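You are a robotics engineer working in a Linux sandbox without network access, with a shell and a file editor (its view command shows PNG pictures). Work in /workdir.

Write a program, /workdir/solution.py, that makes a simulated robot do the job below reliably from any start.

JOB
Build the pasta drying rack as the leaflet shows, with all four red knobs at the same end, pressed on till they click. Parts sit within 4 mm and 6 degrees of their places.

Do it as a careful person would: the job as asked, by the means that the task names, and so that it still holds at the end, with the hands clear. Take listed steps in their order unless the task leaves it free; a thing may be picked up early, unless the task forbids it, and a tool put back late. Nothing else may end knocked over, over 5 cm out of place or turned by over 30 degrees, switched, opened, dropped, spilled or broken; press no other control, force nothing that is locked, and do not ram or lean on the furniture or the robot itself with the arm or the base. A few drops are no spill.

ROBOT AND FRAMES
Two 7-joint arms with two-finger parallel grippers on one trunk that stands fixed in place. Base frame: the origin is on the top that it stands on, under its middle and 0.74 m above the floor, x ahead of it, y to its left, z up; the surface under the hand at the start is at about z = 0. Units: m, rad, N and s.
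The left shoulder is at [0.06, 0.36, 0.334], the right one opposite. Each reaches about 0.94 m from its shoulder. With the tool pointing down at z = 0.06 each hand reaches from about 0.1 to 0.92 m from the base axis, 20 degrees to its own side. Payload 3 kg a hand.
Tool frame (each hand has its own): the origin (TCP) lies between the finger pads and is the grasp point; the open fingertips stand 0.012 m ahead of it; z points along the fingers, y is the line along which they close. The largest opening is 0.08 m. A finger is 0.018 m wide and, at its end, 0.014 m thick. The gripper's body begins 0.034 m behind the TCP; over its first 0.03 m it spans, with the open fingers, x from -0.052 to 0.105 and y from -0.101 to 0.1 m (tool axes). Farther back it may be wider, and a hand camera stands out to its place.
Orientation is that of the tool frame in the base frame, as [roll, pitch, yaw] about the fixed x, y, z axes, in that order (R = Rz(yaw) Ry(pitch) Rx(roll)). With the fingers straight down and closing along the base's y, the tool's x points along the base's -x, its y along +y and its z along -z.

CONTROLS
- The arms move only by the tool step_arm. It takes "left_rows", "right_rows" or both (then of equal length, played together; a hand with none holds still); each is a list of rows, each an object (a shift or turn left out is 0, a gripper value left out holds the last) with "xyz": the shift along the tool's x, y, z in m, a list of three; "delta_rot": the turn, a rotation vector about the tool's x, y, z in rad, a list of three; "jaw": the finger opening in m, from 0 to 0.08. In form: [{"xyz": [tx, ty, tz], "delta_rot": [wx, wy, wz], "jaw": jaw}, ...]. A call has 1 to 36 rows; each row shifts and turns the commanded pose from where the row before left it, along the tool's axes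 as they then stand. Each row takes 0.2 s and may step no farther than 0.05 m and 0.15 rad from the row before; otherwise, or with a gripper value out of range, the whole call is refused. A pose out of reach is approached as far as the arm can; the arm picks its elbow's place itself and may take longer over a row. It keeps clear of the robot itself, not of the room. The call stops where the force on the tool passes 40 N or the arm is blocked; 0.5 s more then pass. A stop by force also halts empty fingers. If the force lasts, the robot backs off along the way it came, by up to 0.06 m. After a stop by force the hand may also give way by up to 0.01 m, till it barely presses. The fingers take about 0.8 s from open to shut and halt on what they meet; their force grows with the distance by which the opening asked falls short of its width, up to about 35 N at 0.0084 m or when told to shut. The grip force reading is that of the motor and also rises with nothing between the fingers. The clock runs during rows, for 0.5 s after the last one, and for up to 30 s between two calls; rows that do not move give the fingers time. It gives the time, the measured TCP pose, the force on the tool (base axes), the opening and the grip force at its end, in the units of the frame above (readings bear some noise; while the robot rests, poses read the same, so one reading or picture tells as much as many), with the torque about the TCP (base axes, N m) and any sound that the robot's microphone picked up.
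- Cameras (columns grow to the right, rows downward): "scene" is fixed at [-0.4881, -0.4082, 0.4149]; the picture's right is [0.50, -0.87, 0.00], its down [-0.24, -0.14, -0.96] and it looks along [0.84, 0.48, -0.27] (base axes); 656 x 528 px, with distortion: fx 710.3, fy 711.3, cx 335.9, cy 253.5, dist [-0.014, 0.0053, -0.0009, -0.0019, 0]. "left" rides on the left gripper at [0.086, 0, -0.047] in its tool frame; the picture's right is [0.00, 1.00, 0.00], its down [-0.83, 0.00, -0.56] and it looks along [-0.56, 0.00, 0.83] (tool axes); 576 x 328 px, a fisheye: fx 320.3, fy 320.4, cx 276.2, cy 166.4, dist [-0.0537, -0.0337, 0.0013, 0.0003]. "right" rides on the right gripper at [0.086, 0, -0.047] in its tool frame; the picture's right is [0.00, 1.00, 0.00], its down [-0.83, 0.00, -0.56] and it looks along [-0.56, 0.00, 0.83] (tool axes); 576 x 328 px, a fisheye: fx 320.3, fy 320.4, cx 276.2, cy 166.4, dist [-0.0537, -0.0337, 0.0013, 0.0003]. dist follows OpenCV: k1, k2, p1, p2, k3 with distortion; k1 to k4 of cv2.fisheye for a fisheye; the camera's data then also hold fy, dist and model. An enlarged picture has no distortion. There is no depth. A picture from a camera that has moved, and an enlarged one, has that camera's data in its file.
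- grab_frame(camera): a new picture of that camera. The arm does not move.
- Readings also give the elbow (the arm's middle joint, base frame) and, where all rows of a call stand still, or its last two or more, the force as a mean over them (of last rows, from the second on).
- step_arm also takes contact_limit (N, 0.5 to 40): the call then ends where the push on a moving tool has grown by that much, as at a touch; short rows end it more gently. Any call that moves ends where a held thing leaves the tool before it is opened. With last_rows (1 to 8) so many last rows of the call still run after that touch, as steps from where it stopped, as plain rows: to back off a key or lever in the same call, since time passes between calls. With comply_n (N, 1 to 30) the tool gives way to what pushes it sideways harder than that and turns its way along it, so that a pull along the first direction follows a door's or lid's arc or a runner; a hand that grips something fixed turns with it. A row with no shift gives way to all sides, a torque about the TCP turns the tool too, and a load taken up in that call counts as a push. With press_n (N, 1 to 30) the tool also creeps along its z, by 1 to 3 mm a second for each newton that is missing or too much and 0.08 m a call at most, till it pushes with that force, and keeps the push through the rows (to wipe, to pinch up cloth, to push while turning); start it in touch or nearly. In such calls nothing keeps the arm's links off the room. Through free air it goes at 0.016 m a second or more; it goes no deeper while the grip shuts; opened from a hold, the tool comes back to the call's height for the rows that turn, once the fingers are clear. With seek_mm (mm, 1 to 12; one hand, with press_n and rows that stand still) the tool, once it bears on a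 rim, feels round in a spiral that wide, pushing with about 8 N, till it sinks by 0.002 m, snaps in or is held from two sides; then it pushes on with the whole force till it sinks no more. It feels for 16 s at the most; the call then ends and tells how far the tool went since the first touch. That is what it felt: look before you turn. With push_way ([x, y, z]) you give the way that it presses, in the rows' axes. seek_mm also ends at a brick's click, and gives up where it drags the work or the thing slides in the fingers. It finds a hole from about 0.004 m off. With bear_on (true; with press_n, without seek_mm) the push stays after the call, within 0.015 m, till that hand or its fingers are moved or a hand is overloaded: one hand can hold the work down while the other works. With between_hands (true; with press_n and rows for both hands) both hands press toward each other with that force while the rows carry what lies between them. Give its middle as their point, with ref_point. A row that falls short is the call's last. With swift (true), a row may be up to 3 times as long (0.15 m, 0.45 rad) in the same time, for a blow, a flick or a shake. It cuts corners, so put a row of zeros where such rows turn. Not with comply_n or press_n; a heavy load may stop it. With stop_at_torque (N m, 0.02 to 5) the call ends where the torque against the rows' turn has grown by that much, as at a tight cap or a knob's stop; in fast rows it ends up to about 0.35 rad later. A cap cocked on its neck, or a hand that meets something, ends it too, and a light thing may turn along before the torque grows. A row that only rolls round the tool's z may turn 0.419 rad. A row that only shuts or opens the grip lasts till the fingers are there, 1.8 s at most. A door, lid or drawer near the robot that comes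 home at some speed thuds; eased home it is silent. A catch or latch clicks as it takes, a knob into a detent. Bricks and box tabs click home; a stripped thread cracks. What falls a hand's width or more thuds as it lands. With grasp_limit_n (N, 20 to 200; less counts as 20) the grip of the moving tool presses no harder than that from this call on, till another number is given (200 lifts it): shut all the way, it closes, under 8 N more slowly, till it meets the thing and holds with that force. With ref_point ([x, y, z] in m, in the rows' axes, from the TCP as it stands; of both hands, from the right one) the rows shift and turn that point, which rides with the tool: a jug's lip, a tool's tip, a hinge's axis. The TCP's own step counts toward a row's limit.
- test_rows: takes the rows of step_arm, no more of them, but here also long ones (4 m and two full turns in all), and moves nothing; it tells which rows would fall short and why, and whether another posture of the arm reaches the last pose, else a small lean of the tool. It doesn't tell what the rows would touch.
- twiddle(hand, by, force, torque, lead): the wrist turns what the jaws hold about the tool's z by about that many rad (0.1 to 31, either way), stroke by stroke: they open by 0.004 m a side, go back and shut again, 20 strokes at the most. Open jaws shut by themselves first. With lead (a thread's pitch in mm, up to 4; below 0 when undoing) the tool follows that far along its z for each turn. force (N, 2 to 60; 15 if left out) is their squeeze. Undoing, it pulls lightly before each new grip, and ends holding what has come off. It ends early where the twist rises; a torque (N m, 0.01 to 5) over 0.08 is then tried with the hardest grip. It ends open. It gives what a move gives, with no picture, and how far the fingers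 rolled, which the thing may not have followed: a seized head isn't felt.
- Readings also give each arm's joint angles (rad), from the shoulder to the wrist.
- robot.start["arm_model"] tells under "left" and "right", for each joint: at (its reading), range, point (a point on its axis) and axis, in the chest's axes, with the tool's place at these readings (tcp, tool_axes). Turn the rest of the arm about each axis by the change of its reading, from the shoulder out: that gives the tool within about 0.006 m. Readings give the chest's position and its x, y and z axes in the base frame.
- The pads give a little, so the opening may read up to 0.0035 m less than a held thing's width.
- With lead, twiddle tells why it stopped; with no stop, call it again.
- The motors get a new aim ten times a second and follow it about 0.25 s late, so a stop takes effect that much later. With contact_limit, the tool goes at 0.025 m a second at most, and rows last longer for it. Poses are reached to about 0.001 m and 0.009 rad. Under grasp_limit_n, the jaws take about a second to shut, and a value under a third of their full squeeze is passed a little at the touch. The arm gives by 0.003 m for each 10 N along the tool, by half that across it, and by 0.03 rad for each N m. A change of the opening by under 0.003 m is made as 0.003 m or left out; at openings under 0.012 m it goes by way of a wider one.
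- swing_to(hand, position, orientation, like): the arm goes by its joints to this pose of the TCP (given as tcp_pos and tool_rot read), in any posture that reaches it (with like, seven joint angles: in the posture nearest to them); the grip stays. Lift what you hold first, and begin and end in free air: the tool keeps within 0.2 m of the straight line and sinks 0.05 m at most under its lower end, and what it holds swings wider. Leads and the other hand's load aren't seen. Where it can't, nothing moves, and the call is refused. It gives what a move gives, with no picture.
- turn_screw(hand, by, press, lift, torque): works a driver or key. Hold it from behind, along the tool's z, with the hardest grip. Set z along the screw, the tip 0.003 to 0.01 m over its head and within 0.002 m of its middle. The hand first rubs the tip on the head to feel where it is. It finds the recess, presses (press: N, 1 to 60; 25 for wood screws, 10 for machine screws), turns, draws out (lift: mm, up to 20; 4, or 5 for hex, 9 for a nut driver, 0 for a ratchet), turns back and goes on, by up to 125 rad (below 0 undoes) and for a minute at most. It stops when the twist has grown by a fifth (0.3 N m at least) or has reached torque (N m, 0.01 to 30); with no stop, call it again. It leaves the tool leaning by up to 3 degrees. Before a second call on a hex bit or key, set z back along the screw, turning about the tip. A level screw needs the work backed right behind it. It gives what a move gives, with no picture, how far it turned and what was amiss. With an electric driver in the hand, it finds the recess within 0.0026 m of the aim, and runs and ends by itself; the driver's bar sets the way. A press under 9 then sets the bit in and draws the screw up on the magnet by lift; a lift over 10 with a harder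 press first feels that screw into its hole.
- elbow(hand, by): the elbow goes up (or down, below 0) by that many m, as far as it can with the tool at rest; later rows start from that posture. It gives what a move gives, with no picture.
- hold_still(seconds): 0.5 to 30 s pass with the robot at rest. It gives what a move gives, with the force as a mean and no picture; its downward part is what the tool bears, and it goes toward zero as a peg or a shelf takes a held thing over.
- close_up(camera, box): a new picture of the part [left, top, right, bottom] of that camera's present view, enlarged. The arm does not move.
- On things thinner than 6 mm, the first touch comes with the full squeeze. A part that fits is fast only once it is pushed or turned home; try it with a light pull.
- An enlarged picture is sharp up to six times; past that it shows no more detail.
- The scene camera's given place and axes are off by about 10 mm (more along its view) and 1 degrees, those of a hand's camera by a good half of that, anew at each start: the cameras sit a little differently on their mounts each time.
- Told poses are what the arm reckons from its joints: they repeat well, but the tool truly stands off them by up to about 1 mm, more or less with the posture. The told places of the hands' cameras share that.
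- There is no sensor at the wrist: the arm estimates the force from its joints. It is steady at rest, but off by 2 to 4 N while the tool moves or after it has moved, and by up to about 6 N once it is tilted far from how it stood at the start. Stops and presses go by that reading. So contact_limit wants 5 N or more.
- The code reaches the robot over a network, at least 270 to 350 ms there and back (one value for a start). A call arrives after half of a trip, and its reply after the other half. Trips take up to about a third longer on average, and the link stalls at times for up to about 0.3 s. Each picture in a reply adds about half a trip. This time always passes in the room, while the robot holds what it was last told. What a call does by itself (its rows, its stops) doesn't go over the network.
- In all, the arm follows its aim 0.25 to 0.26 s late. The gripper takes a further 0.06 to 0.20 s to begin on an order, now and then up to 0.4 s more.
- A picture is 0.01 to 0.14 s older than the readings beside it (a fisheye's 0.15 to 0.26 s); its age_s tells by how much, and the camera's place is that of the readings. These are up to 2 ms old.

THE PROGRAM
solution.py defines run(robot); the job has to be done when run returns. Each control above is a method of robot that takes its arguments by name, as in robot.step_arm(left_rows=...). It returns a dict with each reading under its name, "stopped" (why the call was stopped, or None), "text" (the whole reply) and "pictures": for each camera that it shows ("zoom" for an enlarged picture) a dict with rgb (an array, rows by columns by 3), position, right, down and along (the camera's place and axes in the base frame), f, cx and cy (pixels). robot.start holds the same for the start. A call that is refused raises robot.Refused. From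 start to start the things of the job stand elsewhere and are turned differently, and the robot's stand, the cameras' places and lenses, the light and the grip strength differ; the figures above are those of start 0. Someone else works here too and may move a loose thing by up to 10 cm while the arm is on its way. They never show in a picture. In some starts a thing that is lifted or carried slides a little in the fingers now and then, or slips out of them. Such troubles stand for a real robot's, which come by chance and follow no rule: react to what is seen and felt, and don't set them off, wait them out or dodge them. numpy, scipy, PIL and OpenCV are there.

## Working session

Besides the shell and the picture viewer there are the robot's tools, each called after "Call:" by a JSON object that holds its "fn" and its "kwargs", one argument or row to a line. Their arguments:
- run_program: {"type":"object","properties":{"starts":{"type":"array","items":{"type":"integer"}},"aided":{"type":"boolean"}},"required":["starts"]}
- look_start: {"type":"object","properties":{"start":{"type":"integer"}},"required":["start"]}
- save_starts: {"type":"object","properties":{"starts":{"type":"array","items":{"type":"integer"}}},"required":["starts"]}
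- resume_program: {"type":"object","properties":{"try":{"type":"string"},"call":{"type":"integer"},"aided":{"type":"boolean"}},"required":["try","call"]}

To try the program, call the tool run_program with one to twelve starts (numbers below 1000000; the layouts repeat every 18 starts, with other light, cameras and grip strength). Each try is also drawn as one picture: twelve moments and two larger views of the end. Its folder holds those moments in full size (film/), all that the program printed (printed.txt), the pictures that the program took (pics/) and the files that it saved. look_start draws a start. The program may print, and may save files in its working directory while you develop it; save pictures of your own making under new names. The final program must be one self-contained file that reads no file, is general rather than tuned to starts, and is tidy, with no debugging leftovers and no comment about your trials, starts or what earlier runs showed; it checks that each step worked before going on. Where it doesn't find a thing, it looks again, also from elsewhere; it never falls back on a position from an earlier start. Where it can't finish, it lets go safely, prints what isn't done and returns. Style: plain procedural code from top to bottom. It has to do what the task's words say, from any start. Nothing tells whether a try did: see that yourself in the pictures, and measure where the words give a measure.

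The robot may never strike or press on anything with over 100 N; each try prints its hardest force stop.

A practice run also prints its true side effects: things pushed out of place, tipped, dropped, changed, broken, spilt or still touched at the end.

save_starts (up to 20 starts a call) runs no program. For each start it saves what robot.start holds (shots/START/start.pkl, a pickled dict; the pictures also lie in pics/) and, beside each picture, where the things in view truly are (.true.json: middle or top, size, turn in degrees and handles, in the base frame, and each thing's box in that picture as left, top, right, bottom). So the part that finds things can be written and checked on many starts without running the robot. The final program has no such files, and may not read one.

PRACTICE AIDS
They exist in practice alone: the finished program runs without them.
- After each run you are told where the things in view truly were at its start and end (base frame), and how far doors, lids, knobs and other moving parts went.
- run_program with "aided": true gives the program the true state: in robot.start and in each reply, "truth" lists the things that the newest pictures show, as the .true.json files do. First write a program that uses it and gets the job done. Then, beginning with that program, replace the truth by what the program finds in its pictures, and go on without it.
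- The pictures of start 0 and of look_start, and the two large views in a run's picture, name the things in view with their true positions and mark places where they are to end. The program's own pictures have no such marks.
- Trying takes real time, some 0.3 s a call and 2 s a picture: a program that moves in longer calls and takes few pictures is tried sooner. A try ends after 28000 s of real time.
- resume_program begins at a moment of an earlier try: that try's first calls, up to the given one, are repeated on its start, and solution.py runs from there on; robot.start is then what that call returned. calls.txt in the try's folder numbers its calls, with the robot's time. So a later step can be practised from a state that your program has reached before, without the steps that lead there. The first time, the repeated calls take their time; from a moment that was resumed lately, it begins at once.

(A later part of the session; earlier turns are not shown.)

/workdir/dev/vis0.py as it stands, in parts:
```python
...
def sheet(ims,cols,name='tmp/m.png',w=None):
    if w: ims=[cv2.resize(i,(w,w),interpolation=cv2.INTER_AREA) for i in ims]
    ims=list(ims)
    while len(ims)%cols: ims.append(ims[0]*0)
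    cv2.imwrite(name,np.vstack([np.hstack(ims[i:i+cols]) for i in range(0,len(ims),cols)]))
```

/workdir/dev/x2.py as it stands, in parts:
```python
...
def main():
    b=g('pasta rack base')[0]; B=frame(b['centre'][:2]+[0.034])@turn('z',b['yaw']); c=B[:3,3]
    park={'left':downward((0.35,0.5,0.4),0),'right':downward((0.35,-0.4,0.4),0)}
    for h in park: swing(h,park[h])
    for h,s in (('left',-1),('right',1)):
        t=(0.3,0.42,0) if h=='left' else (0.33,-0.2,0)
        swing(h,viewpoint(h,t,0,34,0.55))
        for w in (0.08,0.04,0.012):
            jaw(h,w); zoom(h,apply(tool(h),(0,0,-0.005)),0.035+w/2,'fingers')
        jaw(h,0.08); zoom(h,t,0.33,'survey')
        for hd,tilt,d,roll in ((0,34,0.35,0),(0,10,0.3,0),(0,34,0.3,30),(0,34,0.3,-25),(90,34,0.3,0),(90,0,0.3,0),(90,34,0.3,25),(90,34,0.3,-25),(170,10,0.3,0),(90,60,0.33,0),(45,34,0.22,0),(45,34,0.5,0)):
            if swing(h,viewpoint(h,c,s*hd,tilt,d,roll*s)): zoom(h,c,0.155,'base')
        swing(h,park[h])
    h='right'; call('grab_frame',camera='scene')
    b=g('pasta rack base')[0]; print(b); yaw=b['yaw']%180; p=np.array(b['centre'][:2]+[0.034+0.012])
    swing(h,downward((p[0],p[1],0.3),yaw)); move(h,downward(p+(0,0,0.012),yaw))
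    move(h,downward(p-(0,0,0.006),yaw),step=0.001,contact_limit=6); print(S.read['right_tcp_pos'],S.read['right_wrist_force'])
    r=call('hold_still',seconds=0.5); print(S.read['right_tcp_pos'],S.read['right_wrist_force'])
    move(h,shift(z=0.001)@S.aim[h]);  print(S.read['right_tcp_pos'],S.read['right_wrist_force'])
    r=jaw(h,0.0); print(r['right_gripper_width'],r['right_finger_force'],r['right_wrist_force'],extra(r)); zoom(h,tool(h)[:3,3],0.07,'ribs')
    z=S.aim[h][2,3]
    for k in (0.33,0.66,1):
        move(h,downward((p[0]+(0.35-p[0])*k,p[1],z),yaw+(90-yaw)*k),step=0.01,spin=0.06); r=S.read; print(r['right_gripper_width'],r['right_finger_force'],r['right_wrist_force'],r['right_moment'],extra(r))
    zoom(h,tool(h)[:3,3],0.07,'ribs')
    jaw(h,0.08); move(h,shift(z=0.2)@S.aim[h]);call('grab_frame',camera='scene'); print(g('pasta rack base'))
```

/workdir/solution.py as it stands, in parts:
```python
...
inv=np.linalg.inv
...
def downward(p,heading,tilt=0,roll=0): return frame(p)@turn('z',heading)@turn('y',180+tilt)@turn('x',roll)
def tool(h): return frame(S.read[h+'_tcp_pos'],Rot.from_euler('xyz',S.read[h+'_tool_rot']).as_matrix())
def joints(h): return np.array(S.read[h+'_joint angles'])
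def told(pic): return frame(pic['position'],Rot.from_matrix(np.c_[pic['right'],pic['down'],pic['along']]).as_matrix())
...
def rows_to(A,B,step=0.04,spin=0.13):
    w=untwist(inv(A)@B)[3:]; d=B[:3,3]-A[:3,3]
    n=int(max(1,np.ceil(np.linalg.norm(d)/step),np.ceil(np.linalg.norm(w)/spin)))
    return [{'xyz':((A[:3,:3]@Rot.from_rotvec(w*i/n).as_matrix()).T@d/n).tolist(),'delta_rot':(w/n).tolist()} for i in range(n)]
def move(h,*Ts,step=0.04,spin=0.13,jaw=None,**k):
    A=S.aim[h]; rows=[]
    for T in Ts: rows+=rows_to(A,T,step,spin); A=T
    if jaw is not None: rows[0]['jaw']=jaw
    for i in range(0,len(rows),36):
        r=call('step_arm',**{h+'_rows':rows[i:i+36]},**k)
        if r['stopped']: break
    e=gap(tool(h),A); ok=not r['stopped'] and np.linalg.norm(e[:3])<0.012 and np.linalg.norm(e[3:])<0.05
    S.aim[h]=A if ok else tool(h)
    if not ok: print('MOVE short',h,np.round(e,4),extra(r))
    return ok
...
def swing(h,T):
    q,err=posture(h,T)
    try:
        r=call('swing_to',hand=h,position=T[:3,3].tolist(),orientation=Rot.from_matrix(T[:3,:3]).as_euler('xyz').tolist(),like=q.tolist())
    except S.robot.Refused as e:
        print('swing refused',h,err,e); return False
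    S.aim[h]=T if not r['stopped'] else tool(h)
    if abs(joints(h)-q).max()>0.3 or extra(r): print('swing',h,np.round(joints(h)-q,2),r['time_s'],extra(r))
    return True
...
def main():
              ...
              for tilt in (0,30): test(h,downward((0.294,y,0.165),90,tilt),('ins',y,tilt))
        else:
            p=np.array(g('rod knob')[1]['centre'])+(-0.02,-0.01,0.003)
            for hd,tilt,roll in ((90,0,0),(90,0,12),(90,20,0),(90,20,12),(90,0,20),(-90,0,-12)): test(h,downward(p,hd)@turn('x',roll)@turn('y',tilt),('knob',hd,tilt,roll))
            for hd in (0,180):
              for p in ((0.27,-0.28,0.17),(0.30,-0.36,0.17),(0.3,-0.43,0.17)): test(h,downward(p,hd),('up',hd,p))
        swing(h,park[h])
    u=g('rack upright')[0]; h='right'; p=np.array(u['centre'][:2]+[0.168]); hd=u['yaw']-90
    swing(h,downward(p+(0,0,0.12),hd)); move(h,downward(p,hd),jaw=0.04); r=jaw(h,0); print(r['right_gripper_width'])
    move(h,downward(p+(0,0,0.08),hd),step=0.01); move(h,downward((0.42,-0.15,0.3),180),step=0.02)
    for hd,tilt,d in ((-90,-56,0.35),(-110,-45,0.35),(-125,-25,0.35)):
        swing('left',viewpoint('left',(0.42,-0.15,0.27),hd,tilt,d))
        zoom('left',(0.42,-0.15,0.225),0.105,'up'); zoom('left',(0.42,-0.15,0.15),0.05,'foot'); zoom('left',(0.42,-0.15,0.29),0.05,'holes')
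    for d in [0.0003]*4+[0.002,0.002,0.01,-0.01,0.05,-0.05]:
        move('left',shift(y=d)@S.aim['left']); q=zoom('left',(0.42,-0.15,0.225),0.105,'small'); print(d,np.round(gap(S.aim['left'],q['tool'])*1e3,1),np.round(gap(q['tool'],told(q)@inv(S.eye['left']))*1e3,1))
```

View /workdir/tmp/m.png

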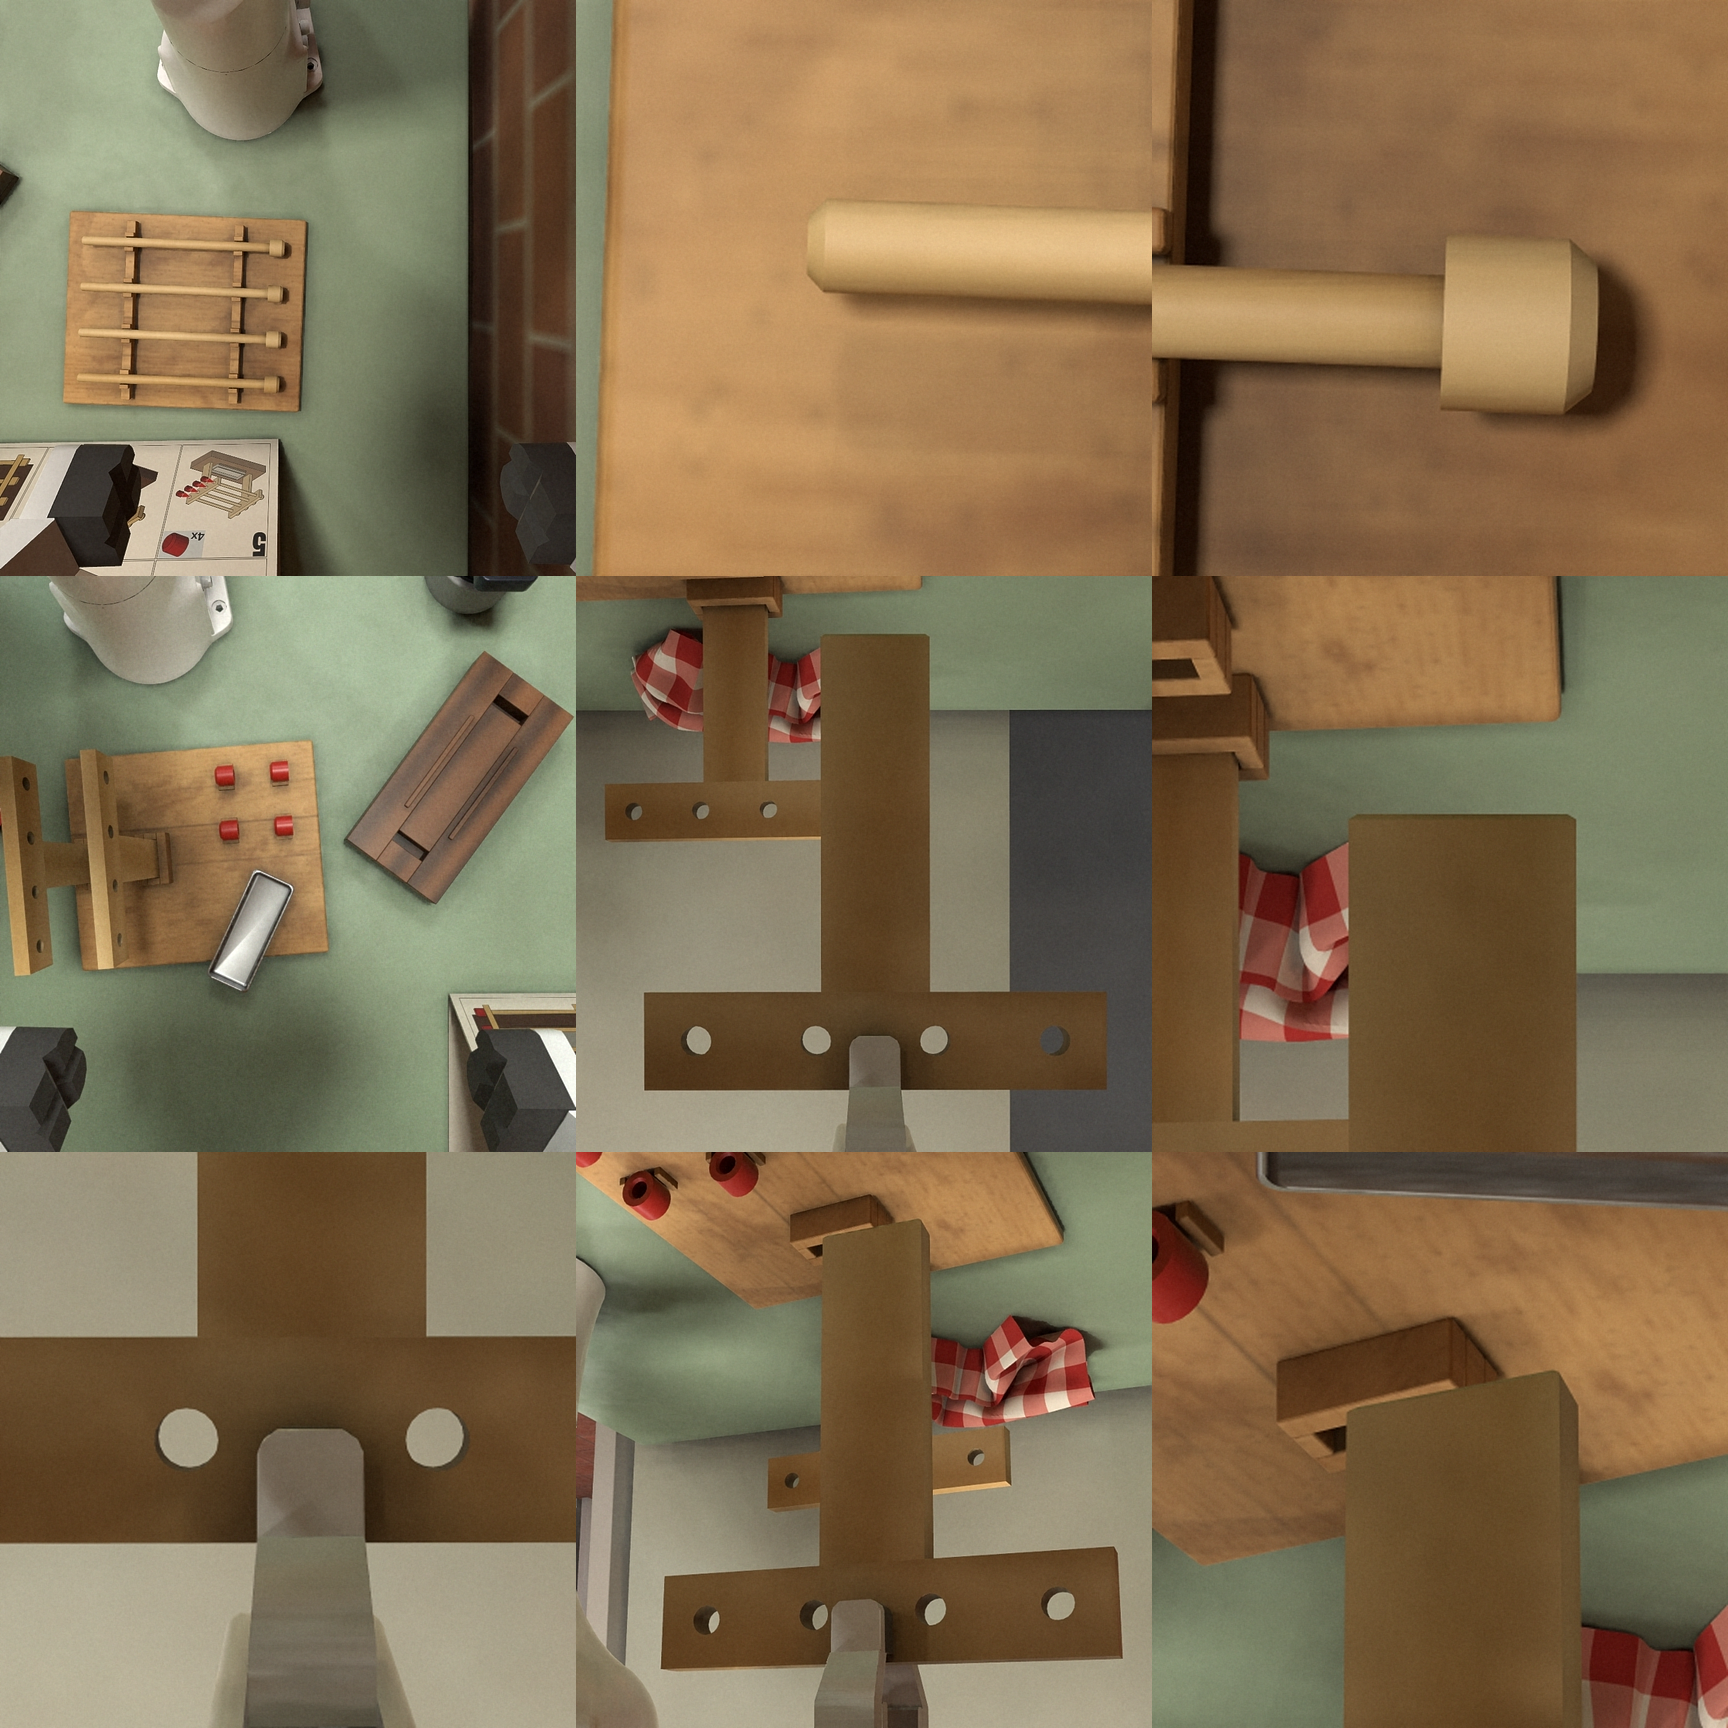

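```bash
cd /workdir; mkdir -p src; cat > src/a_geom.py <<'E'
"""Builds the pasta drying rack in the leaflet's order: base, uprights, tray, rods, knobs.

Parts are found with the hand cameras by fitting models of their edges. The right hand sets
the base, the uprights, the tray and the knobs; the left hand threads the rods. While one hand
fits a part, the other one watches or backs it.

Poses are 4 x 4 matrices in the robot's base frame; angles in arguments are in degrees.
"""
from itertools import product
from types import SimpleNamespace

import cv2
import numpy as np
from numpy.linalg import inv, norm
from scipy.ndimage import gaussian_filter1d
from scipy.spatial.transform import Rotation

HANDS = ('left', 'right')
OTHER = {'left': 'right', 'right': 'left'}
SIDE = {'left': 1, 'right': -1}
OPEN = 0.08

S = SimpleNamespace()  # the robot, its readings and what is known of the table; see begin()


# ---------------------------------------------------------------- geometry

def frame(origin=(0, 0, 0), axes=np.eye(3)):
    pose = np.eye(4)
    pose[:3, :3], pose[:3, 3] = axes, origin
    return pose


def shift(x=0., y=0., z=0.):
    return frame((x, y, z))


def rotation(vector):
    return cv2.Rodrigues(np.array(vector, float))[0]


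def turn(axis, degrees):
    return frame(axes=rotation(np.eye(3)['xyz'.index(axis)] * np.radians(degrees)))


def twist(six):
    return frame(six[:3], rotation(six[3:6]))


def gap(a, b):
    """The shift and the rotation vector that lead from pose a to pose b."""
    return np.r_[b[:3, 3] - a[:3, 3], cv2.Rodrigues(b[:3, :3] @ a[:3, :3].T)[0].ravel()]


def apply(pose, points):
    return np.asarray(points, float) @ pose[:3, :3].T + pose[:3, 3]


def unit(vectors):
    return vectors / np.maximum(norm(vectors, axis=-1, keepdims=True), 1e-12)


def yaw_of(pose):
    return np.degrees(np.arctan2(pose[1, 0], pose[0, 0]))


def level(origin, yaw):
    return frame(origin) @ turn('z', yaw)


def downward(origin, heading, tilt=0., roll=0.):
    """A tool pose with the fingers down and the camera looking toward heading.

    tilt leans the wrist toward the heading, roll leans it to the right of the heading.
    """
    return level(origin, heading) @ turn('x', roll) @ turn('y', 180 + tilt)


def between(a, b, share):
    way = gap(a, b) * share
    return frame(a[:3, 3] + way[:3], rotation(way[3:]) @ a[:3, :3])


# ---------------------------------------------------------------- models of the parts
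# An edge sample is a row: point, tangent, the normals of the two faces that meet there, and
# a radius for the outline of a cylinder. A block is a box given by two opposite corners.

def line(a, b, face=(0, 0, 0), other=(0, 0, 0), radius=0., every=0.003, inset=0.0015):
    a, b = np.array(a, float), np.array(b, float)
    length, way = norm(b - a), unit(b - a)
    along = np.linspace(inset, length - inset, max(3, int(length / every)))
    return np.c_[a + along[:, None] * way, np.tile(np.r_[way, face, other, radius], (len(along), 1))]


def circle(x, radius, facing, y=0., hole=False, count=24):
    angle = np.arange(count) * 2 * np.pi / count
    out = np.c_[0 * angle, np.cos(angle), np.sin(angle)]
    face = np.tile([facing, 0, 0], (count, 1))
    return np.c_[(x, y, 0) + radius * out, np.cross([1, 0, 0], out), face, face if hole else out, 0 * angle]


def barrel(start, end, radius, every):
    return np.vstack([line((start, 0, 0), (end, 0, 0), radius=r, every=every) for r in (radius, -radius)])


def block_edges(block, every=0.003, inset=0.0015):
    corner, axis, lines = np.array(block, float), np.eye(3), []
    for i, s, t in product(range(3), (0, 1), (0, 1)):
        j, k = (i + 1) % 3, (i + 2) % 3
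        foot = axis[j] * corner[s, j] + axis[k] * corner[t, k]
        lines.append(line(foot + axis[i] * corner[0, i], foot + axis[i] * corner[1, i],
                          axis[j] * (2 * s - 1), axis[k] * (2 * t - 1), every=every, inset=inset))
    return np.vstack(lines)


def skin(blocks, every=0.013):
    """Points spread over the faces of blocks."""
    points = []
    for low, high in np.array(blocks):
        ticks = [np.linspace(a, b, 2 + int((b - a) / every)) for a, b in zip(low, high)]
        grid = np.array(list(product(*ticks)))
        points.append(grid[((grid == low) | (grid == high)).any(1)])
    return np.vstack(points)


def model(name, blocks, edges, hides=True):
    return SimpleNamespace(name=name, blocks=np.array(blocks), skin=skin(blocks),
                           edges=np.vstack(edges), hides=hides)


# The base's origin is the middle of its top; x runs along it, from the heads to the knobs.
BASE_TOP, SLOT_X, SLOT_DEPTH = 0.032, 0.09, 0.024
SLAB = ((-0.1248, -0.0598, -BASE_TOP), (0.1248, 0.0598, -0.0002))
BASE = model('base', [SLAB], [block_edges(SLAB, 0.004)]
             + [line((x + d, -0.02, -0.0002), (x + d, 0.02, -0.0002))
                for x in (-SLOT_X, SLOT_X) for d in (-0.0068, 0.0068)])

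# An upright's origin is the middle of its row of holes; x runs through them.
HOLES, POST = (-0.066, -0.022, 0.022, 0.066), 0.15
BAR = ((-0.006, -0.085, -0.018), (0.006, 0.085, 0.018))
LEG = ((-0.006, -0.02, -POST + 0.0003), (0.006, 0.02, -0.018))
T_EDGES = np.vstack([block_edges(BAR), block_edges(LEG)])
UPRIGHT = model('upright', [BAR, LEG],
                [T_EDGES[(abs(T_EDGES[:, 2] + 0.018) > 1e-4) | (abs(T_EDGES[:, 1]) > 0.021)]]
                + [circle(0.006 * s, 0.0055, s, y, True, 16) for s in (-1, 1) for y in HOLES])

# The tray's origin is the middle of its underside.
TRAY_HEIGHT = 0.016
PAN = ((-0.065, -0.025, 0.0005), (0.065, 0.025, TRAY_HEIGHT - 0.0005))
PAN_EDGES = block_edges(PAN, inset=0.007)
TRAY = model('tray', [PAN], [PAN_EDGES[PAN_EDGES[:, 5] == 0]])

# A rod's origin is the shoulder under its head; x runs to its tip.
SHAFT, HEAD = 0.206, 0.016
ROD = model('rod', [((0, -0.005, -0.005), (SHAFT, 0.005, 0.005)), ((-HEAD, -0.009, -0.009), (0, 0.009, 0.009))],
            [barrel(0.004, SHAFT - 0.002, 0.005, 0.003), barrel(0.003 - HEAD, 0, 0.0093, 0.001),
             circle(0, 0.0093, 1), circle(-HEAD, 0.0063, -1), circle(SHAFT, 0.003, 1, count=16)], False)

# A knob's origin is its middle; x runs from its mouth to its closed end.
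KNOB_HALF, KNOB_RADIUS = 0.01, 0.011
KNOB = model('knob', [((-KNOB_HALF, -0.01, -0.01), (KNOB_HALF, 0.01, 0.01))],
             [barrel(-KNOB_HALF, 0.007, KNOB_RADIUS, 0.001), circle(-KNOB_HALF, KNOB_RADIUS, -1, count=48),
              circle(KNOB_HALF, 0.008, 1, count=32)], False)

# The leaflet's origin is the middle of its foot; x runs along the foot and z up the leaning sheet.
LEAFLET_LEAN = 20
SHEET = ((-0.21, 0, 0), (0.21, 0.01, 0.285))
LEAFLET = model('leaflet', [SHEET, ((-0.21, 0, 0), (0.21, 0.17, 0.07)), ((-0.21, 0, 0), (0.21, 0.1, 0.2))],
                [block_edges(SHEET, 0.01)])

# The hand in its tool frame: palm, the boxes on its back and front, and a finger's sharp edges.
BODY = [((-0.021, -0.102, -0.1), (0.021, 0.102, -0.035)), ((-0.052, -0.018, -0.082), (-0.021, 0.018, -0.044)),
        ((0.07, -0.014, -0.082), (0.105, 0.014, -0.047)), ((0.021, -0.006, -0.1), (0.07, 0.006, -0.065)),
        ((-0.04, -0.09, -0.13), (0.04, 0.09, -0.1))]
BODY_SKIN = skin(BODY)
FINGER_LINES = 1e-3 * np.array([
    [(8.96, 9.47, 7.18), (9.23, 9.39, -7.59)], [(9.11, 14.26, 7.51), (9.33, 14.3, -7.98)],
    [(9.42, 16.23, -6.84), (10.56, 24.52, -21.03)], [(7.76, 2.24, 10.9), (8.43, 10.08, 10.5)],
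    [(-6.5, 1.38, -6.18), (-6.81, 7.38, -6.2)], [(10.87, 10.79, -22.84), (10.65, 15.15, -22.58)]])


def finger_edges(opening):
    return np.vstack([line(*((ends + (0, opening / 2, 0)) * (1, side, 1)), every=0.0008, inset=0.0012)
                      for ends in FINGER_LINES for side in (-1, 1)])


def finger_blocks(opening):
    finger = np.array([((-0.009, 0, -0.008), (0.009, 0.0145, 0.011)),
                       ((-0.01, 0.008, -0.016), (0.01, 0.021, -0.008)),
                       ((-0.0105, 0.01, -0.035), (0.0105, 0.026, -0.016))]) + (0, opening / 2, 0)
    return np.vstack([finger, np.sort(finger * (1, -1, 1), axis=1)])


def placed_blocks(items):
    """For (blocks, pose) pairs: each block's transform from the base frame, and its half size."""
    into = [inv(pose @ frame((low + high) / 2)) for blocks, pose in items for low, high in blocks]
    half = [(high - low) / 2 for blocks, pose in items for low, high in blocks]
    return np.reshape(into, (-1, 4, 4)), np.reshape(half, (-1, 1, 3))


def in_blocks(into, points):
    return points @ into[:, :3, :3].transpose(0, 2, 1) + into[:, None, :3, 3]


E
cat > src/b_motion.py <<'E'
# ---------------------------------------------------------------- readings

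def call(control, **arguments):
    reply = getattr(S.robot, control)(**arguments)
    S.read.update(reply)
    return reply


def tool(hand):
    return frame(S.read[hand + '_tcp_pos'], Rotation.from_euler('xyz', S.read[hand + '_tool_rot']).as_matrix())


def joints(hand):
    return np.array(S.read[hand + '_joint angles'])


def opening(hand):
    return S.read[hand + '_gripper_width']


def force(hand):
    return np.array(S.read[hand + '_wrist_force'])


def note(shape, pose, fitted=False):
    """Enters a thing in the list of what stands on the table."""
    thing = SimpleNamespace(shape=shape, pose=pose, fitted=fitted)
    S.things.append(thing)
    return thing


def forget(thing):
    S.things = [other for other in S.things if other is not thing]


def hand_blocks(hand):
    return np.vstack([BODY, finger_blocks(opening(hand))]), tool(hand)


# ---------------------------------------------------------------- reach and clearance

def forward(hand, angles):
    """The tool's pose, and a point on each joint's axis with that axis, at these joint angles."""
    arm, pose, points, axes = S.arm[hand], S.chest, [], []
    for axis, point, angle in zip(arm.axes, arm.points, angles - arm.at):
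        points.append(apply(pose, point))
        axes.append(pose[:3, :3] @ axis)
        spin = rotation(axis * angle)
        pose = pose @ frame(point - spin @ point, spin)
    return pose @ arm.tool, np.array(points), np.array(axes)


def posture(hand, goal, angles=None):
    """Joint angles with the elbow up that reach the goal with some room to spare, or None."""
    low, high = S.arm[hand].low, S.arm[hand].high
    if angles is None:
        wrist = apply(goal, (0, 0, -0.2)) - S.arm[hand].points[0]
        bearing, heading = np.arctan2(wrist[1], wrist[0]), np.arctan2(-goal[0, 1], goal[1, 1])
        middle = (low[6] + high[6]) / 2
        roll = (SIDE[hand] * (heading - bearing) - middle + np.pi) % (2 * np.pi) - np.pi + middle
        angles = np.array([-SIDE[hand] * bearing, -0.3, 0, 2.3, 0, 1.1, roll])
    for step in range(40):
        pose, points, axes = forward(hand, angles)
        error = gap(pose, goal)
        if step > 8 and norm(error) < 2e-4:
            return angles if norm((points[4] - points[0])[:2]) > 0.16 or points[4][2] > 0.5 else None
        jacobian = np.vstack([np.cross(axes, pose[:3, 3] - points).T, axes.T])
        inverse = jacobian.T @ inv(jacobian @ jacobian.T + 1e-4 * np.eye(6))
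        wish = np.maximum(0, low + 0.3 - angles) - np.maximum(0, angles - high + 0.3)
        wish[2] -= 0.3 * angles[2]
        change = inverse @ error + (step < 8) * (wish - inverse @ jacobian @ wish)
        angles = np.clip(angles + change * 0.4 / max(0.4, abs(change).max()), low, high)
    return None


def arm_balls(pose, points):
    """Middles and radii of balls that cover an arm from its foot to the hand's flange."""
    foot = points[0] * (1, 1, 0.2)
    links = ((foot, points[0], 0.085), (points[0], points[3], 0.08), (points[3], points[4], 0.075),
             (apply(pose, (0, 0, -0.14)), apply(pose, (0, 0, -0.26)), 0.05))
    return (np.vstack([np.linspace(a, b, 6) for a, b, _ in links]),
            np.repeat([radius for _, _, radius in links], 6))


def surroundings(hand, apart=()):
    """What this hand has to keep off, apart from the things named."""
    other = OTHER[hand]
    items = [(thing.shape.blocks, thing.pose) for thing in S.things if not any(thing is a for a in apart)]
    items.append(hand_blocks(other))
    if S.held[other]:
        items.append((S.held[other].shape.blocks, tool(other) @ S.held[other].pose))
    return placed_blocks(items) + arm_balls(*forward(other, joints(other))[:2])


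def clearance(hand, angles, around, jaw, load=None):
    """The least distance of the arm, the hand and its load from their surroundings."""
    into, half, other_balls, other_radii = around
    pose, points, _ = forward(hand, angles)
    balls, radii = arm_balls(pose, points)
    ends = [BODY_SKIN, skin(finger_blocks(jaw), 0.02)] + ([apply(load.pose, load.shape.skin)] if load else [])
    ends = apply(pose, np.vstack(ends))
    middles, sizes = np.vstack([ends, balls[9:]]), np.r_[np.zeros(len(ends)), radii[9:]]
    beyond = abs(in_blocks(into, middles)) - half
    to_things = norm(np.maximum(beyond, 0), axis=2) + np.minimum(beyond.max(2), 0) - sizes
    to_other = norm(middles - other_balls[:, None], axis=2) - other_radii[:, None] - sizes - 0.01
    to_own = norm(ends - balls[:6, None], axis=2) - radii[:6, None]
    to_mast = norm(middles[:, :2], axis=1) - sizes - 0.06
    to_wall = S.wall - middles[:, 0] - sizes
    return min(to_things.min(), to_other.min(), to_own.min(), to_mast.min(), to_wall.min(),
               (middles[:, 2] - sizes).min())


def reachable(hand, poses, jaw, load=None, apart=(), margin=0.003):
    """Whether the hand can stand at each of these poses in turn without touching anything."""
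    around, angles = surroundings(hand, apart), None
    for pose in poses:
        angles = posture(hand, pose, angles)
        if angles is None or clearance(hand, angles, around, jaw, load) < margin:
            return False
    return True


# ---------------------------------------------------------------- moving

def rows_between(a, b, step, spin):
    way = gap(a, b)
    count = int(np.ceil(max(1, norm(way[:3]) / step, norm(way[3:]) / spin)))
    poses = [between(a, b, i / count) for i in range(count + 1)]
    steps = [gap(frame(), inv(p) @ q) for p, q in zip(poses, poses[1:])]
    return [{'xyz': six[:3].tolist(), 'delta_rot': six[3:].tolist()} for six in steps]


def move(hand, *poses, step=0.02, spin=0.13, **options):
    """Goes straight through these poses; tells whether it got to the last one."""
    rows = sum((rows_between(a, b, step, spin) for a, b in zip((S.aim[hand],) + poses, poses)), [])
    for first in range(0, len(rows), 36):
        if call('step_arm', **{hand + '_rows': rows[first:first + 36]}, **options)['stopped']:
            break
    left_over = gap(tool(hand), poses[-1])
    arrived = not S.read['stopped'] and norm(left_over[:3]) < 0.004 and norm(left_over[3:]) < 0.03
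    S.aim[hand] = poses[-1] if arrived else tool(hand)
    return arrived


def slide(hand, way, **options):
    return move(hand, frame(way) @ S.aim[hand], **options)


def set_jaw(hand, width, **options):
    call('step_arm', **{hand + '_rows': [{'jaw': width}]}, **options)
    return opening(hand)


def swing(hand, goal, angles):
    try:
        call('swing_to', hand=hand, position=goal[:3, 3].tolist(), like=angles.tolist(),
             orientation=Rotation.from_matrix(goal[:3, :3]).as_euler('xyz').tolist())
    except S.robot.Refused:
        return False
    S.aim[hand] = tool(hand) if S.read['stopped'] else goal
    return not S.read['stopped']


def rest_pose(hand):
    return downward((0.38, 0.47 * SIDE[hand], 0.38), 0)


def route(hand, goal, end):
    """Tool poses along a clear way by the joints to the goal, as low as it can be, or None."""
    start, around = joints(hand), surroundings(hand)

    def room(angles):
        return clearance(hand, angles, around, opening(hand), S.held[hand])

    def over(pose, height, angles):
        lifts = (shift(out, 0, max(0, height - pose[2, 3])) @ pose for out in (0, 0.05))
        return next((a for a in (posture(hand, lift, angles) for lift in lifts) if a is not None), angles)

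    def detours():
        yield []
        for height in np.arange(min(goal[2, 3], tool(hand)[2, 3]) + 0.05, 0.55, 0.06):
            first, last = over(tool(hand), height, start), over(goal, height, end)
            yield from ([first], [last], [first, last])
        yield [first, posture(hand, rest_pose(hand)), last]

    at_start, at_end = room(start) - 0.002, room(end) - 0.002
    for stops in detours():
        legs = zip([start] + stops, stops + [end])
        way = np.vstack([np.linspace(a, b, 2 + int(abs(b - a).max() / 0.1))[1:] for a, b in legs])
        need = [min(0.015, at_start + 0.02 * abs(a - start).max(), at_end + 0.02 * abs(a - end).max()) for a in way]
        if all(room(angles) > least for angles, least in zip(way, need)):
            return [forward(hand, angles)[0] for angles in way[:-1]] + [goal]
    return None


def travel(hand, goal):
    """Takes the hand through free air to the goal; tells whether it got there."""
    end = posture(hand, goal)
    way = None if end is None else route(hand, goal, end)
    if way is None:
        return False
    arrived = move(hand, *way, step=0.045, spin=0.145)
    if S.read['stopped']:
        return False
    if norm(gap(tool(hand), goal)[:3]) < 0.05 and (not arrived or abs(joints(hand) - end).max() > 0.25):
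        arrived = swing(hand, goal, end) or arrived
    return arrived


def park(hand):
    if norm(gap(tool(hand), rest_pose(hand))) > 0.03:
        return travel(hand, rest_pose(hand))
    return True


E
cat > src/c_vision.py <<'E'
# ---------------------------------------------------------------- pictures

def told_pose(picture):
    axes = np.c_[picture['right'], picture['down'], picture['along']]
    return frame(picture['position'], Rotation.from_matrix(axes).as_matrix())


def exact_tool(hand, picture=None):
    """The tool's pose by way of its camera's told place, which bears less noise than the readings."""
    told = told_pose(picture or call('grab_frame', camera=hand)['pictures'][hand])
    mounts = S.mounts[hand]
    mounts[tuple(np.round(joints(hand), 1))] = inv(tool(hand)) @ told
    mean = np.mean(list(mounts.values()), axis=0)
    return told @ inv(frame(mean[:3, 3], Rotation.from_matrix(mean[:3, :3]).as_matrix()))


def snap(hand, point, half):
    """An undistorted close-up from this hand that reaches half to either side of the point."""
    lens = S.lens[hand]
    height, width = lens['rgb'].shape[:2]
    seen = apply(inv(tool(hand) @ S.eye[hand]), point)
    ends = (seen[:2] + [(-half, 0), (half, 0)]) / max(seen[2], 0.02)
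    matrix = np.array([[lens['f'], 0, lens['cx']], [0, lens['fy'], lens['cy']], [0, 0, 1]])
    ends = cv2.fisheye.distortPoints(ends[None], matrix, np.array(lens['dist'], float))[0]
    left, row = int(np.clip(ends[0, 0], 0, width - 40)), int(np.clip(ends[:, 1].mean(), 8, height - 8))
    box = [left, row - 8, int(np.clip(ends[1, 0], left + 40, width)), row + 8]
    picture = call('close_up', camera=hand, box=box)['pictures']['zoom']
    pose = exact_tool(hand, picture)
    return SimpleNamespace(rgb=picture['rgb'].astype(np.float32), f=picture['f'], hand=hand, tool=pose,
                           centre=np.array([picture['cx'], picture['cy']]) - 0.5, pose=pose @ S.eye[hand],
                           opening=opening(hand), hands=[hand_blocks(h) for h in HANDS])


def viewpoint(hand, point, heading, elevation, distance):
    """The tool pose whose camera sees the point from that far, toward heading, from that elevation."""
    sight = np.interp(elevation, (30, 90), (42, 20))  # angle of the line of sight off the fingers
    pose = downward((0, 0, 0), heading, elevation - 90 + sight)
    ray = (turn('z', heading) @ turn('y', elevation))[:3, 0]
    pose[:3, 3] = point - distance * ray - apply(pose, S.eye[hand][:3, 3])
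    return pose


def look(hand, point, half, stations):
    """A close-up from the first of the stations (heading, elevation, distance) that the hand gets to."""
    for station in stations:
        pose = viewpoint(hand, np.array(point), *station)
        if reachable(hand, [pose], opening(hand), S.held[hand], margin=0.015) and travel(hand, pose):
            return snap(hand, point, half)
    return None


def look_down(hand, point, half, distance):
    bearing = np.degrees(np.arctan2(*(np.array(point) - S.arm[hand].points[0])[1::-1]))
    stations = [(bearing / 2 + h, e, distance + d) for d in (0, 0.08, 0.16, 0.24) for e in (90, 100, 75)
                for h in (0, 50, -50)]
    return look(hand, point, half, stations)


def project(picture, points):
    """Pixels of points given in the camera's frame."""
    return points[..., :2] / np.maximum(points[..., 2:], 1e-3) * picture.f + picture.centre


# ---------------------------------------------------------------- fitting models to edges

def outline(picture, edges, seen):
    """The samples that face the camera, for a model posed at seen in the camera's frame."""
    toward = unit(inv(seen)[:3, 3] - edges[:, :3])
    points = edges[:, :3] + edges[:, 12:] * unit(np.cross(edges[:, 3:6], toward))
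    ahead = apply(seen, points)
    pixels = project(picture, ahead)
    tangents = unit(project(picture, apply(seen, points + 1e-4 * edges[:, 3:6])) - pixels)
    facing = np.maximum((edges[:, 6:9] * toward).sum(1), (edges[:, 9:12] * toward).sum(1)) >= 0
    inside = ((pixels > 4) & (pixels < np.array(picture.rgb.shape[1::-1]) - 5)).all(1)
    keep = facing & inside & (ahead[:, 2] > 0.02)
    return points[keep], pixels[keep], tangents[keep], ahead[keep, 2]


def scan(picture, edges, seen, reach):
    """Colour steps within reach (m) across the model's edges: their offsets (px) and strengths."""
    points, pixels, tangents, depth = outline(picture, edges, seen)
    if len(points) < 8:
        return None
    span = max(2., reach * picture.f / np.median(depth))
    normals, offsets = tangents[:, ::-1] * (-1, 1), np.arange(-span - 3, span + 3, 0.5)
    across = pixels[:, None] + offsets[:, None] * normals[:, None]
    colours = np.mean([cv2.remap(picture.rgb, (across + a * tangents[:, None]).astype(np.float32), None,
                                 cv2.INTER_CUBIC, borderMode=cv2.BORDER_REPLICATE) for a in range(-2, 3)], axis=0)
    slope = 2 * norm(gaussian_filter1d(colours, 1.6, axis=1, order=1), axis=2)
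    before, here, after = slope[:, :-2], slope[:, 1:-1], slope[:, 2:]
    peak = (here > before) & (here >= after) & (here > 2.5)
    offsets = offsets[1:-1] + peak * 0.25 * (before - after) / np.minimum(before - 2 * here + after, -1e-6)
    return SimpleNamespace(picture=picture, points=points, pixels=pixels, normals=normals, span=span,
                           offsets=offsets, strength=peak * here / (here + 8),
                           near=np.maximum(1.2, 0.0004 * picture.f / depth))


def fit(views, spread, reaches):
    """Fits parameters, expected within spread of zero, to views (picture, edges, parameters -> seen).

    Gives the parameters and the share of the model's samples that lie on an edge.
    """
    values, spread, share = np.zeros(len(spread)), np.maximum(spread, 1e-7), 0.
    for reach in reaches:
        scans = [(scan(picture, edges, place(values), reach), place) for picture, edges, place in views]
        scans = [(s, place) for s, place in scans if s]
        if not scans:
            return values, 0.

        def offsets(trial):
            return [((project(s.picture, apply(place(trial), s.points)) - s.pixels) * s.normals).sum(1)
                    for s, place in scans]

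        for narrow in (0.7, 0.5, 0.35, 0.25):
            now, misses, weights = offsets(values), [], []
            for at, (s, _) in zip(now, scans):
                score = s.strength * np.exp(-0.5 * ((s.offsets - at[:, None]) / max(0.7, s.span * narrow)) ** 2)
                best = np.arange(len(at)), score.argmax(1)
                misses.append(s.offsets[best] - at)
                weights.append(score[best])
            now, misses, weights = map(np.concatenate, (now, misses, weights))
            slopes = np.array([np.concatenate(offsets(values + e)) - now for e in 1e-6 * np.eye(len(values))]) / 1e-6
            weighted = 0.1 * slopes * weights
            values = values + np.linalg.solve(weighted @ slopes.T + np.diag(spread ** -2),
                                              weighted @ misses - values / spread ** 2)
        share = np.mean((abs(misses) < np.concatenate([s.near for s, _ in scans])) & (weights > 0))
    return values, share


def unhidden(picture, edges, pose, apart=()):
    """The samples of a model at this pose that no hand or known thing hides from the camera."""
    things = [t for t in S.things if t.shape.hides and not any(t is a for a in apart)]
    into, half = placed_blocks(picture.hands + [(t.shape.blocks, t.pose) for t in things])
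    eye = in_blocks(into, picture.pose[None, :3, 3])
    rays = in_blocks(into, apply(pose, edges[:, :3])) - eye + 1e-9
    a, b = (half - 0.0005 - eye) / rays, (0.0005 - half - eye) / rays
    enter, leave = np.minimum(a, b).max(2), np.maximum(a, b).min(2)
    return edges[~((enter < leave) & (enter * norm(rays, axis=2) > 0.03) & (enter < 1)).any(0)]


def locate(pictures, shape, guess, spread, reaches=(0.004, 0.002, 0.001), apart=()):
    """Refines a part's pose within spread (three shifts in m, three turns in rad, in its own axes)."""
    itself = note(shape, guess)
    views = [(p, unhidden(p, shape.edges, guess, apart), lambda six, p=p: inv(p.pose) @ guess @ twist(six))
             for p in pictures]
    forget(itself)
    six, share = fit(views, spread, reaches)
    return guess @ twist(six), share


# ---------------------------------------------------------------- calibrating the hand cameras

def calibrate_on_fingers(hand):
    """Finds how the camera truly sits on the hand from its view of the fingers at three openings."""
    pictures = []
    for width in (0.012, 0.04, OPEN):
        set_jaw(hand, width)
        pictures.append(snap(hand, apply(tool(hand), (0, 0, -0.005)), 0.035 + width / 2))
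    ticks = np.arange(-0.016, 0.0161, 0.0008)
    trials = np.array(list(product(ticks, ticks, ticks[::3])), np.float32)
    score = 0
    for picture in pictures:
        points, _, tangents, _ = outline(picture, finger_edges(picture.opening)[::3], inv(S.eye[hand]))
        smooth = cv2.GaussianBlur(picture.rgb, (0, 0), 0.005 * picture.f)
        dx, dy = (cv2.Sobel(smooth, -1, *order) for order in ((1, 0), (0, 1)))
        for point, tangent in zip(apply(inv(S.eye[hand]), points), tangents):
            u, v = np.clip(np.rint(project(picture, point - trials)).astype(int), 0, len(smooth) - 1).T
            across = norm(dx[v, u] * tangent[1] - dy[v, u] * tangent[0], axis=1)
            along = norm(dx[v, u] * tangent[0] + dy[v, u] * tangent[1], axis=1)
            score = score + across / (across + 3 * along + 30)
    rough = S.eye[hand] @ frame(trials[score.argmax()])
    views = [(p, finger_edges(p.opening), lambda six: inv(twist(six) @ rough)) for p in pictures]
    six, share = fit(views, [0.005] * 3 + [0.02] * 3, (0.0015, 0.0008, 0.0004))
    if share > 0.7:
        S.eye[hand] = twist(six) @ rough
    return share > 0.7


E
cat > src/y_begin.py <<'E'
# ---------------------------------------------------------------- the job

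def begin(robot):
    start = robot.start
    S.robot, S.read, S.lens = robot, dict(start), start['pictures']
    S.chest = frame(start['chest position'])
    S.things, S.wall = [], 0.9
    S.arm, S.aim, S.eye, S.held, S.mounts, S.table = {}, {}, {}, {}, {}, {}
    for hand in HANDS:
        arm = start['arm_model'][hand]
        low, high = np.array(arm['range']).T
        S.arm[hand] = SimpleNamespace(
            at=np.array(arm['at']), low=low + 0.04, high=high - 0.04, points=np.array(arm['point']),
            axes=unit(np.array(arm['axis'])),
            tool=frame(arm['tcp'], Rotation.from_matrix(np.transpose(arm['tool_axes'])).as_matrix()))
        S.aim[hand], S.held[hand], S.mounts[hand] = tool(hand), None, {}
        S.eye[hand] = inv(tool(hand)) @ told_pose(S.lens[hand])


E
cat > dev/dbg.py <<'E'


# ======== DEBUG
import pickle as _pk, time as _tm, functools as _ft, traceback as _tb
np.set_printoptions(precision=1,suppress=True,linewidth=200)
_LOG=[]; _OUT=[]
def P(*a): _OUT.append(' '.join(str(x) for x in a))
def _fmt(v):
    if isinstance(v,np.ndarray) and v.shape==(4,4): return 'T%s%s'%(np.round(v[:3,3]*1e3,1).tolist(),np.round(Rotation.from_matrix(v[:3,:3]).as_euler('xyz',degrees=True),1).tolist())
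    if isinstance(v,np.ndarray): return str(np.round(v*1e3,1).tolist()) if v.size<8 else 'arr'
    if isinstance(v,SimpleNamespace): return getattr(v,'name',None) or ('pic%d'%v.n if hasattr(v,'n') else (v.shape.name+_fmt(v.pose) if hasattr(v,'shape') else 'ns'))
    if isinstance(v,(list,tuple)): return '['+','.join(_fmt(x) for x in v[:6])+']'
    if isinstance(v,float): return '%.4g'%v
    return str(v)[:40]
_snap=snap
def snap(hand,point,half):
    p=_snap(hand,point,half); p.n=len(_LOG)
    _LOG.append(dict(vars(p),rgb=cv2.imencode('.png',p.rgb.astype(np.uint8))[1],things=[(t.shape.name,t.pose,t.fitted) for t in S.things],truth=S.read.get('truth'),fits=[],by=[f.name for f in _tb.extract_stack()[:-1] if f.name!='g'][-4:],eye=S.eye[hand],table=dict(S.table),call=_N[0],point=point,half=half))
    return p
_locate=locate
def locate(pictures,shape,guess,*a,**k):
    r=_locate(pictures,shape,guess,*a,**k)
    for p in pictures: _LOG[p.n]['fits'].append((shape.name,inv(p.pose)@r[0],r[1],guess,a))
    if r[1]>0.55 or 'candidates' not in [f.name for f in _tb.extract_stack()]:
        P('     locate',shape.name,[p.n for p in pictures],_fmt(r[0]),'d',gap(frame(),inv(guess)@r[0])*1e3,'q %.2f'%r[1])
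    return r
_call=call; _N=[0]
def call(control,**k):
    _N[0]+=1
    try: r=_call(control,**k)
    except Exception as e: P('     REFUSED',control,e); raise
    x=[l for l in r['text'].split('\n') if not l.startswith(('time_s','left_','right_','chest','taken','every row')) and 'joints allow' not in l and 'times; it has' not in l]
    if x: P('     #%d %.1fs'%(_N[0],S.read['time_s']),control,str(x)[:260])
    return r
def _trace(name,always):
    f=globals().get(name)
    if f is None: return
    def g(*a,**k):
        if always==2: P('#%d %.1fs > %s'%(_N[0],S.read['time_s'],name),_fmt(a))
        r=f(*a,**k)
        if always or r is None or r is False or r is np.False_: P('  #%d %.1fs %s'%(_N[0],S.read['time_s'],name),_fmt(a[:1]+a[1:][-1:]) if always<2 else '','->',_fmt(r))
        return r
    globals()[name]=g
for _n in 'move travel look swing'.split(): _trace(_n,0)
for _n in 'calibrate_on_fingers calibrate_on_base set_jaw holding choose_grasp align check_fitted'.split(): _trace(_n,1)
for _n in 'set_base fit_upright fit_tray fit_rod fit_knob pick survey press_knob put_down stand_up final_check'.split(): _trace(_n,2)
_run=run
def run(robot):
    t=_tm.time(); c=_tm.process_time()
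    try: _run(robot)
    except BaseException: P(_tb.format_exc()); raise
    finally:
        P('real %.0f cpu %.0f pics %d'%(_tm.time()-t,_tm.process_time()-c,len(_LOG)))
        _pk.dump(_LOG,open('log.pkl','wb')); open('trace.txt','w').write('\n'.join(_OUT)+'\n')
E
cat > dev/x4.py <<'E'
def run(robot):
    begin(robot)
    for hand in HANDS: slide(hand,(0,0,max(0,0.4-tool(hand)[2,3])),step=0.04)
    for hand in HANDS: park(hand)
    for hand,y in (('left',0.36),('right',-0.2)):
        look_down(hand,(0.36,y,0),0.36,0.55)
        calibrate_on_fingers(hand); P(_fmt(S.eye[hand]))
        snap(hand,(0.36,y,0),0.36)
    look_down('right',(0.28,0.09,0),0.33,0.5)
E
cat src/a_geom.py src/b_motion.py src/c_vision.py src/y_begin.py dev/x4.py dev/dbg.py > solution.py; python3 -c "import solution"
```

```text
(no output)
```

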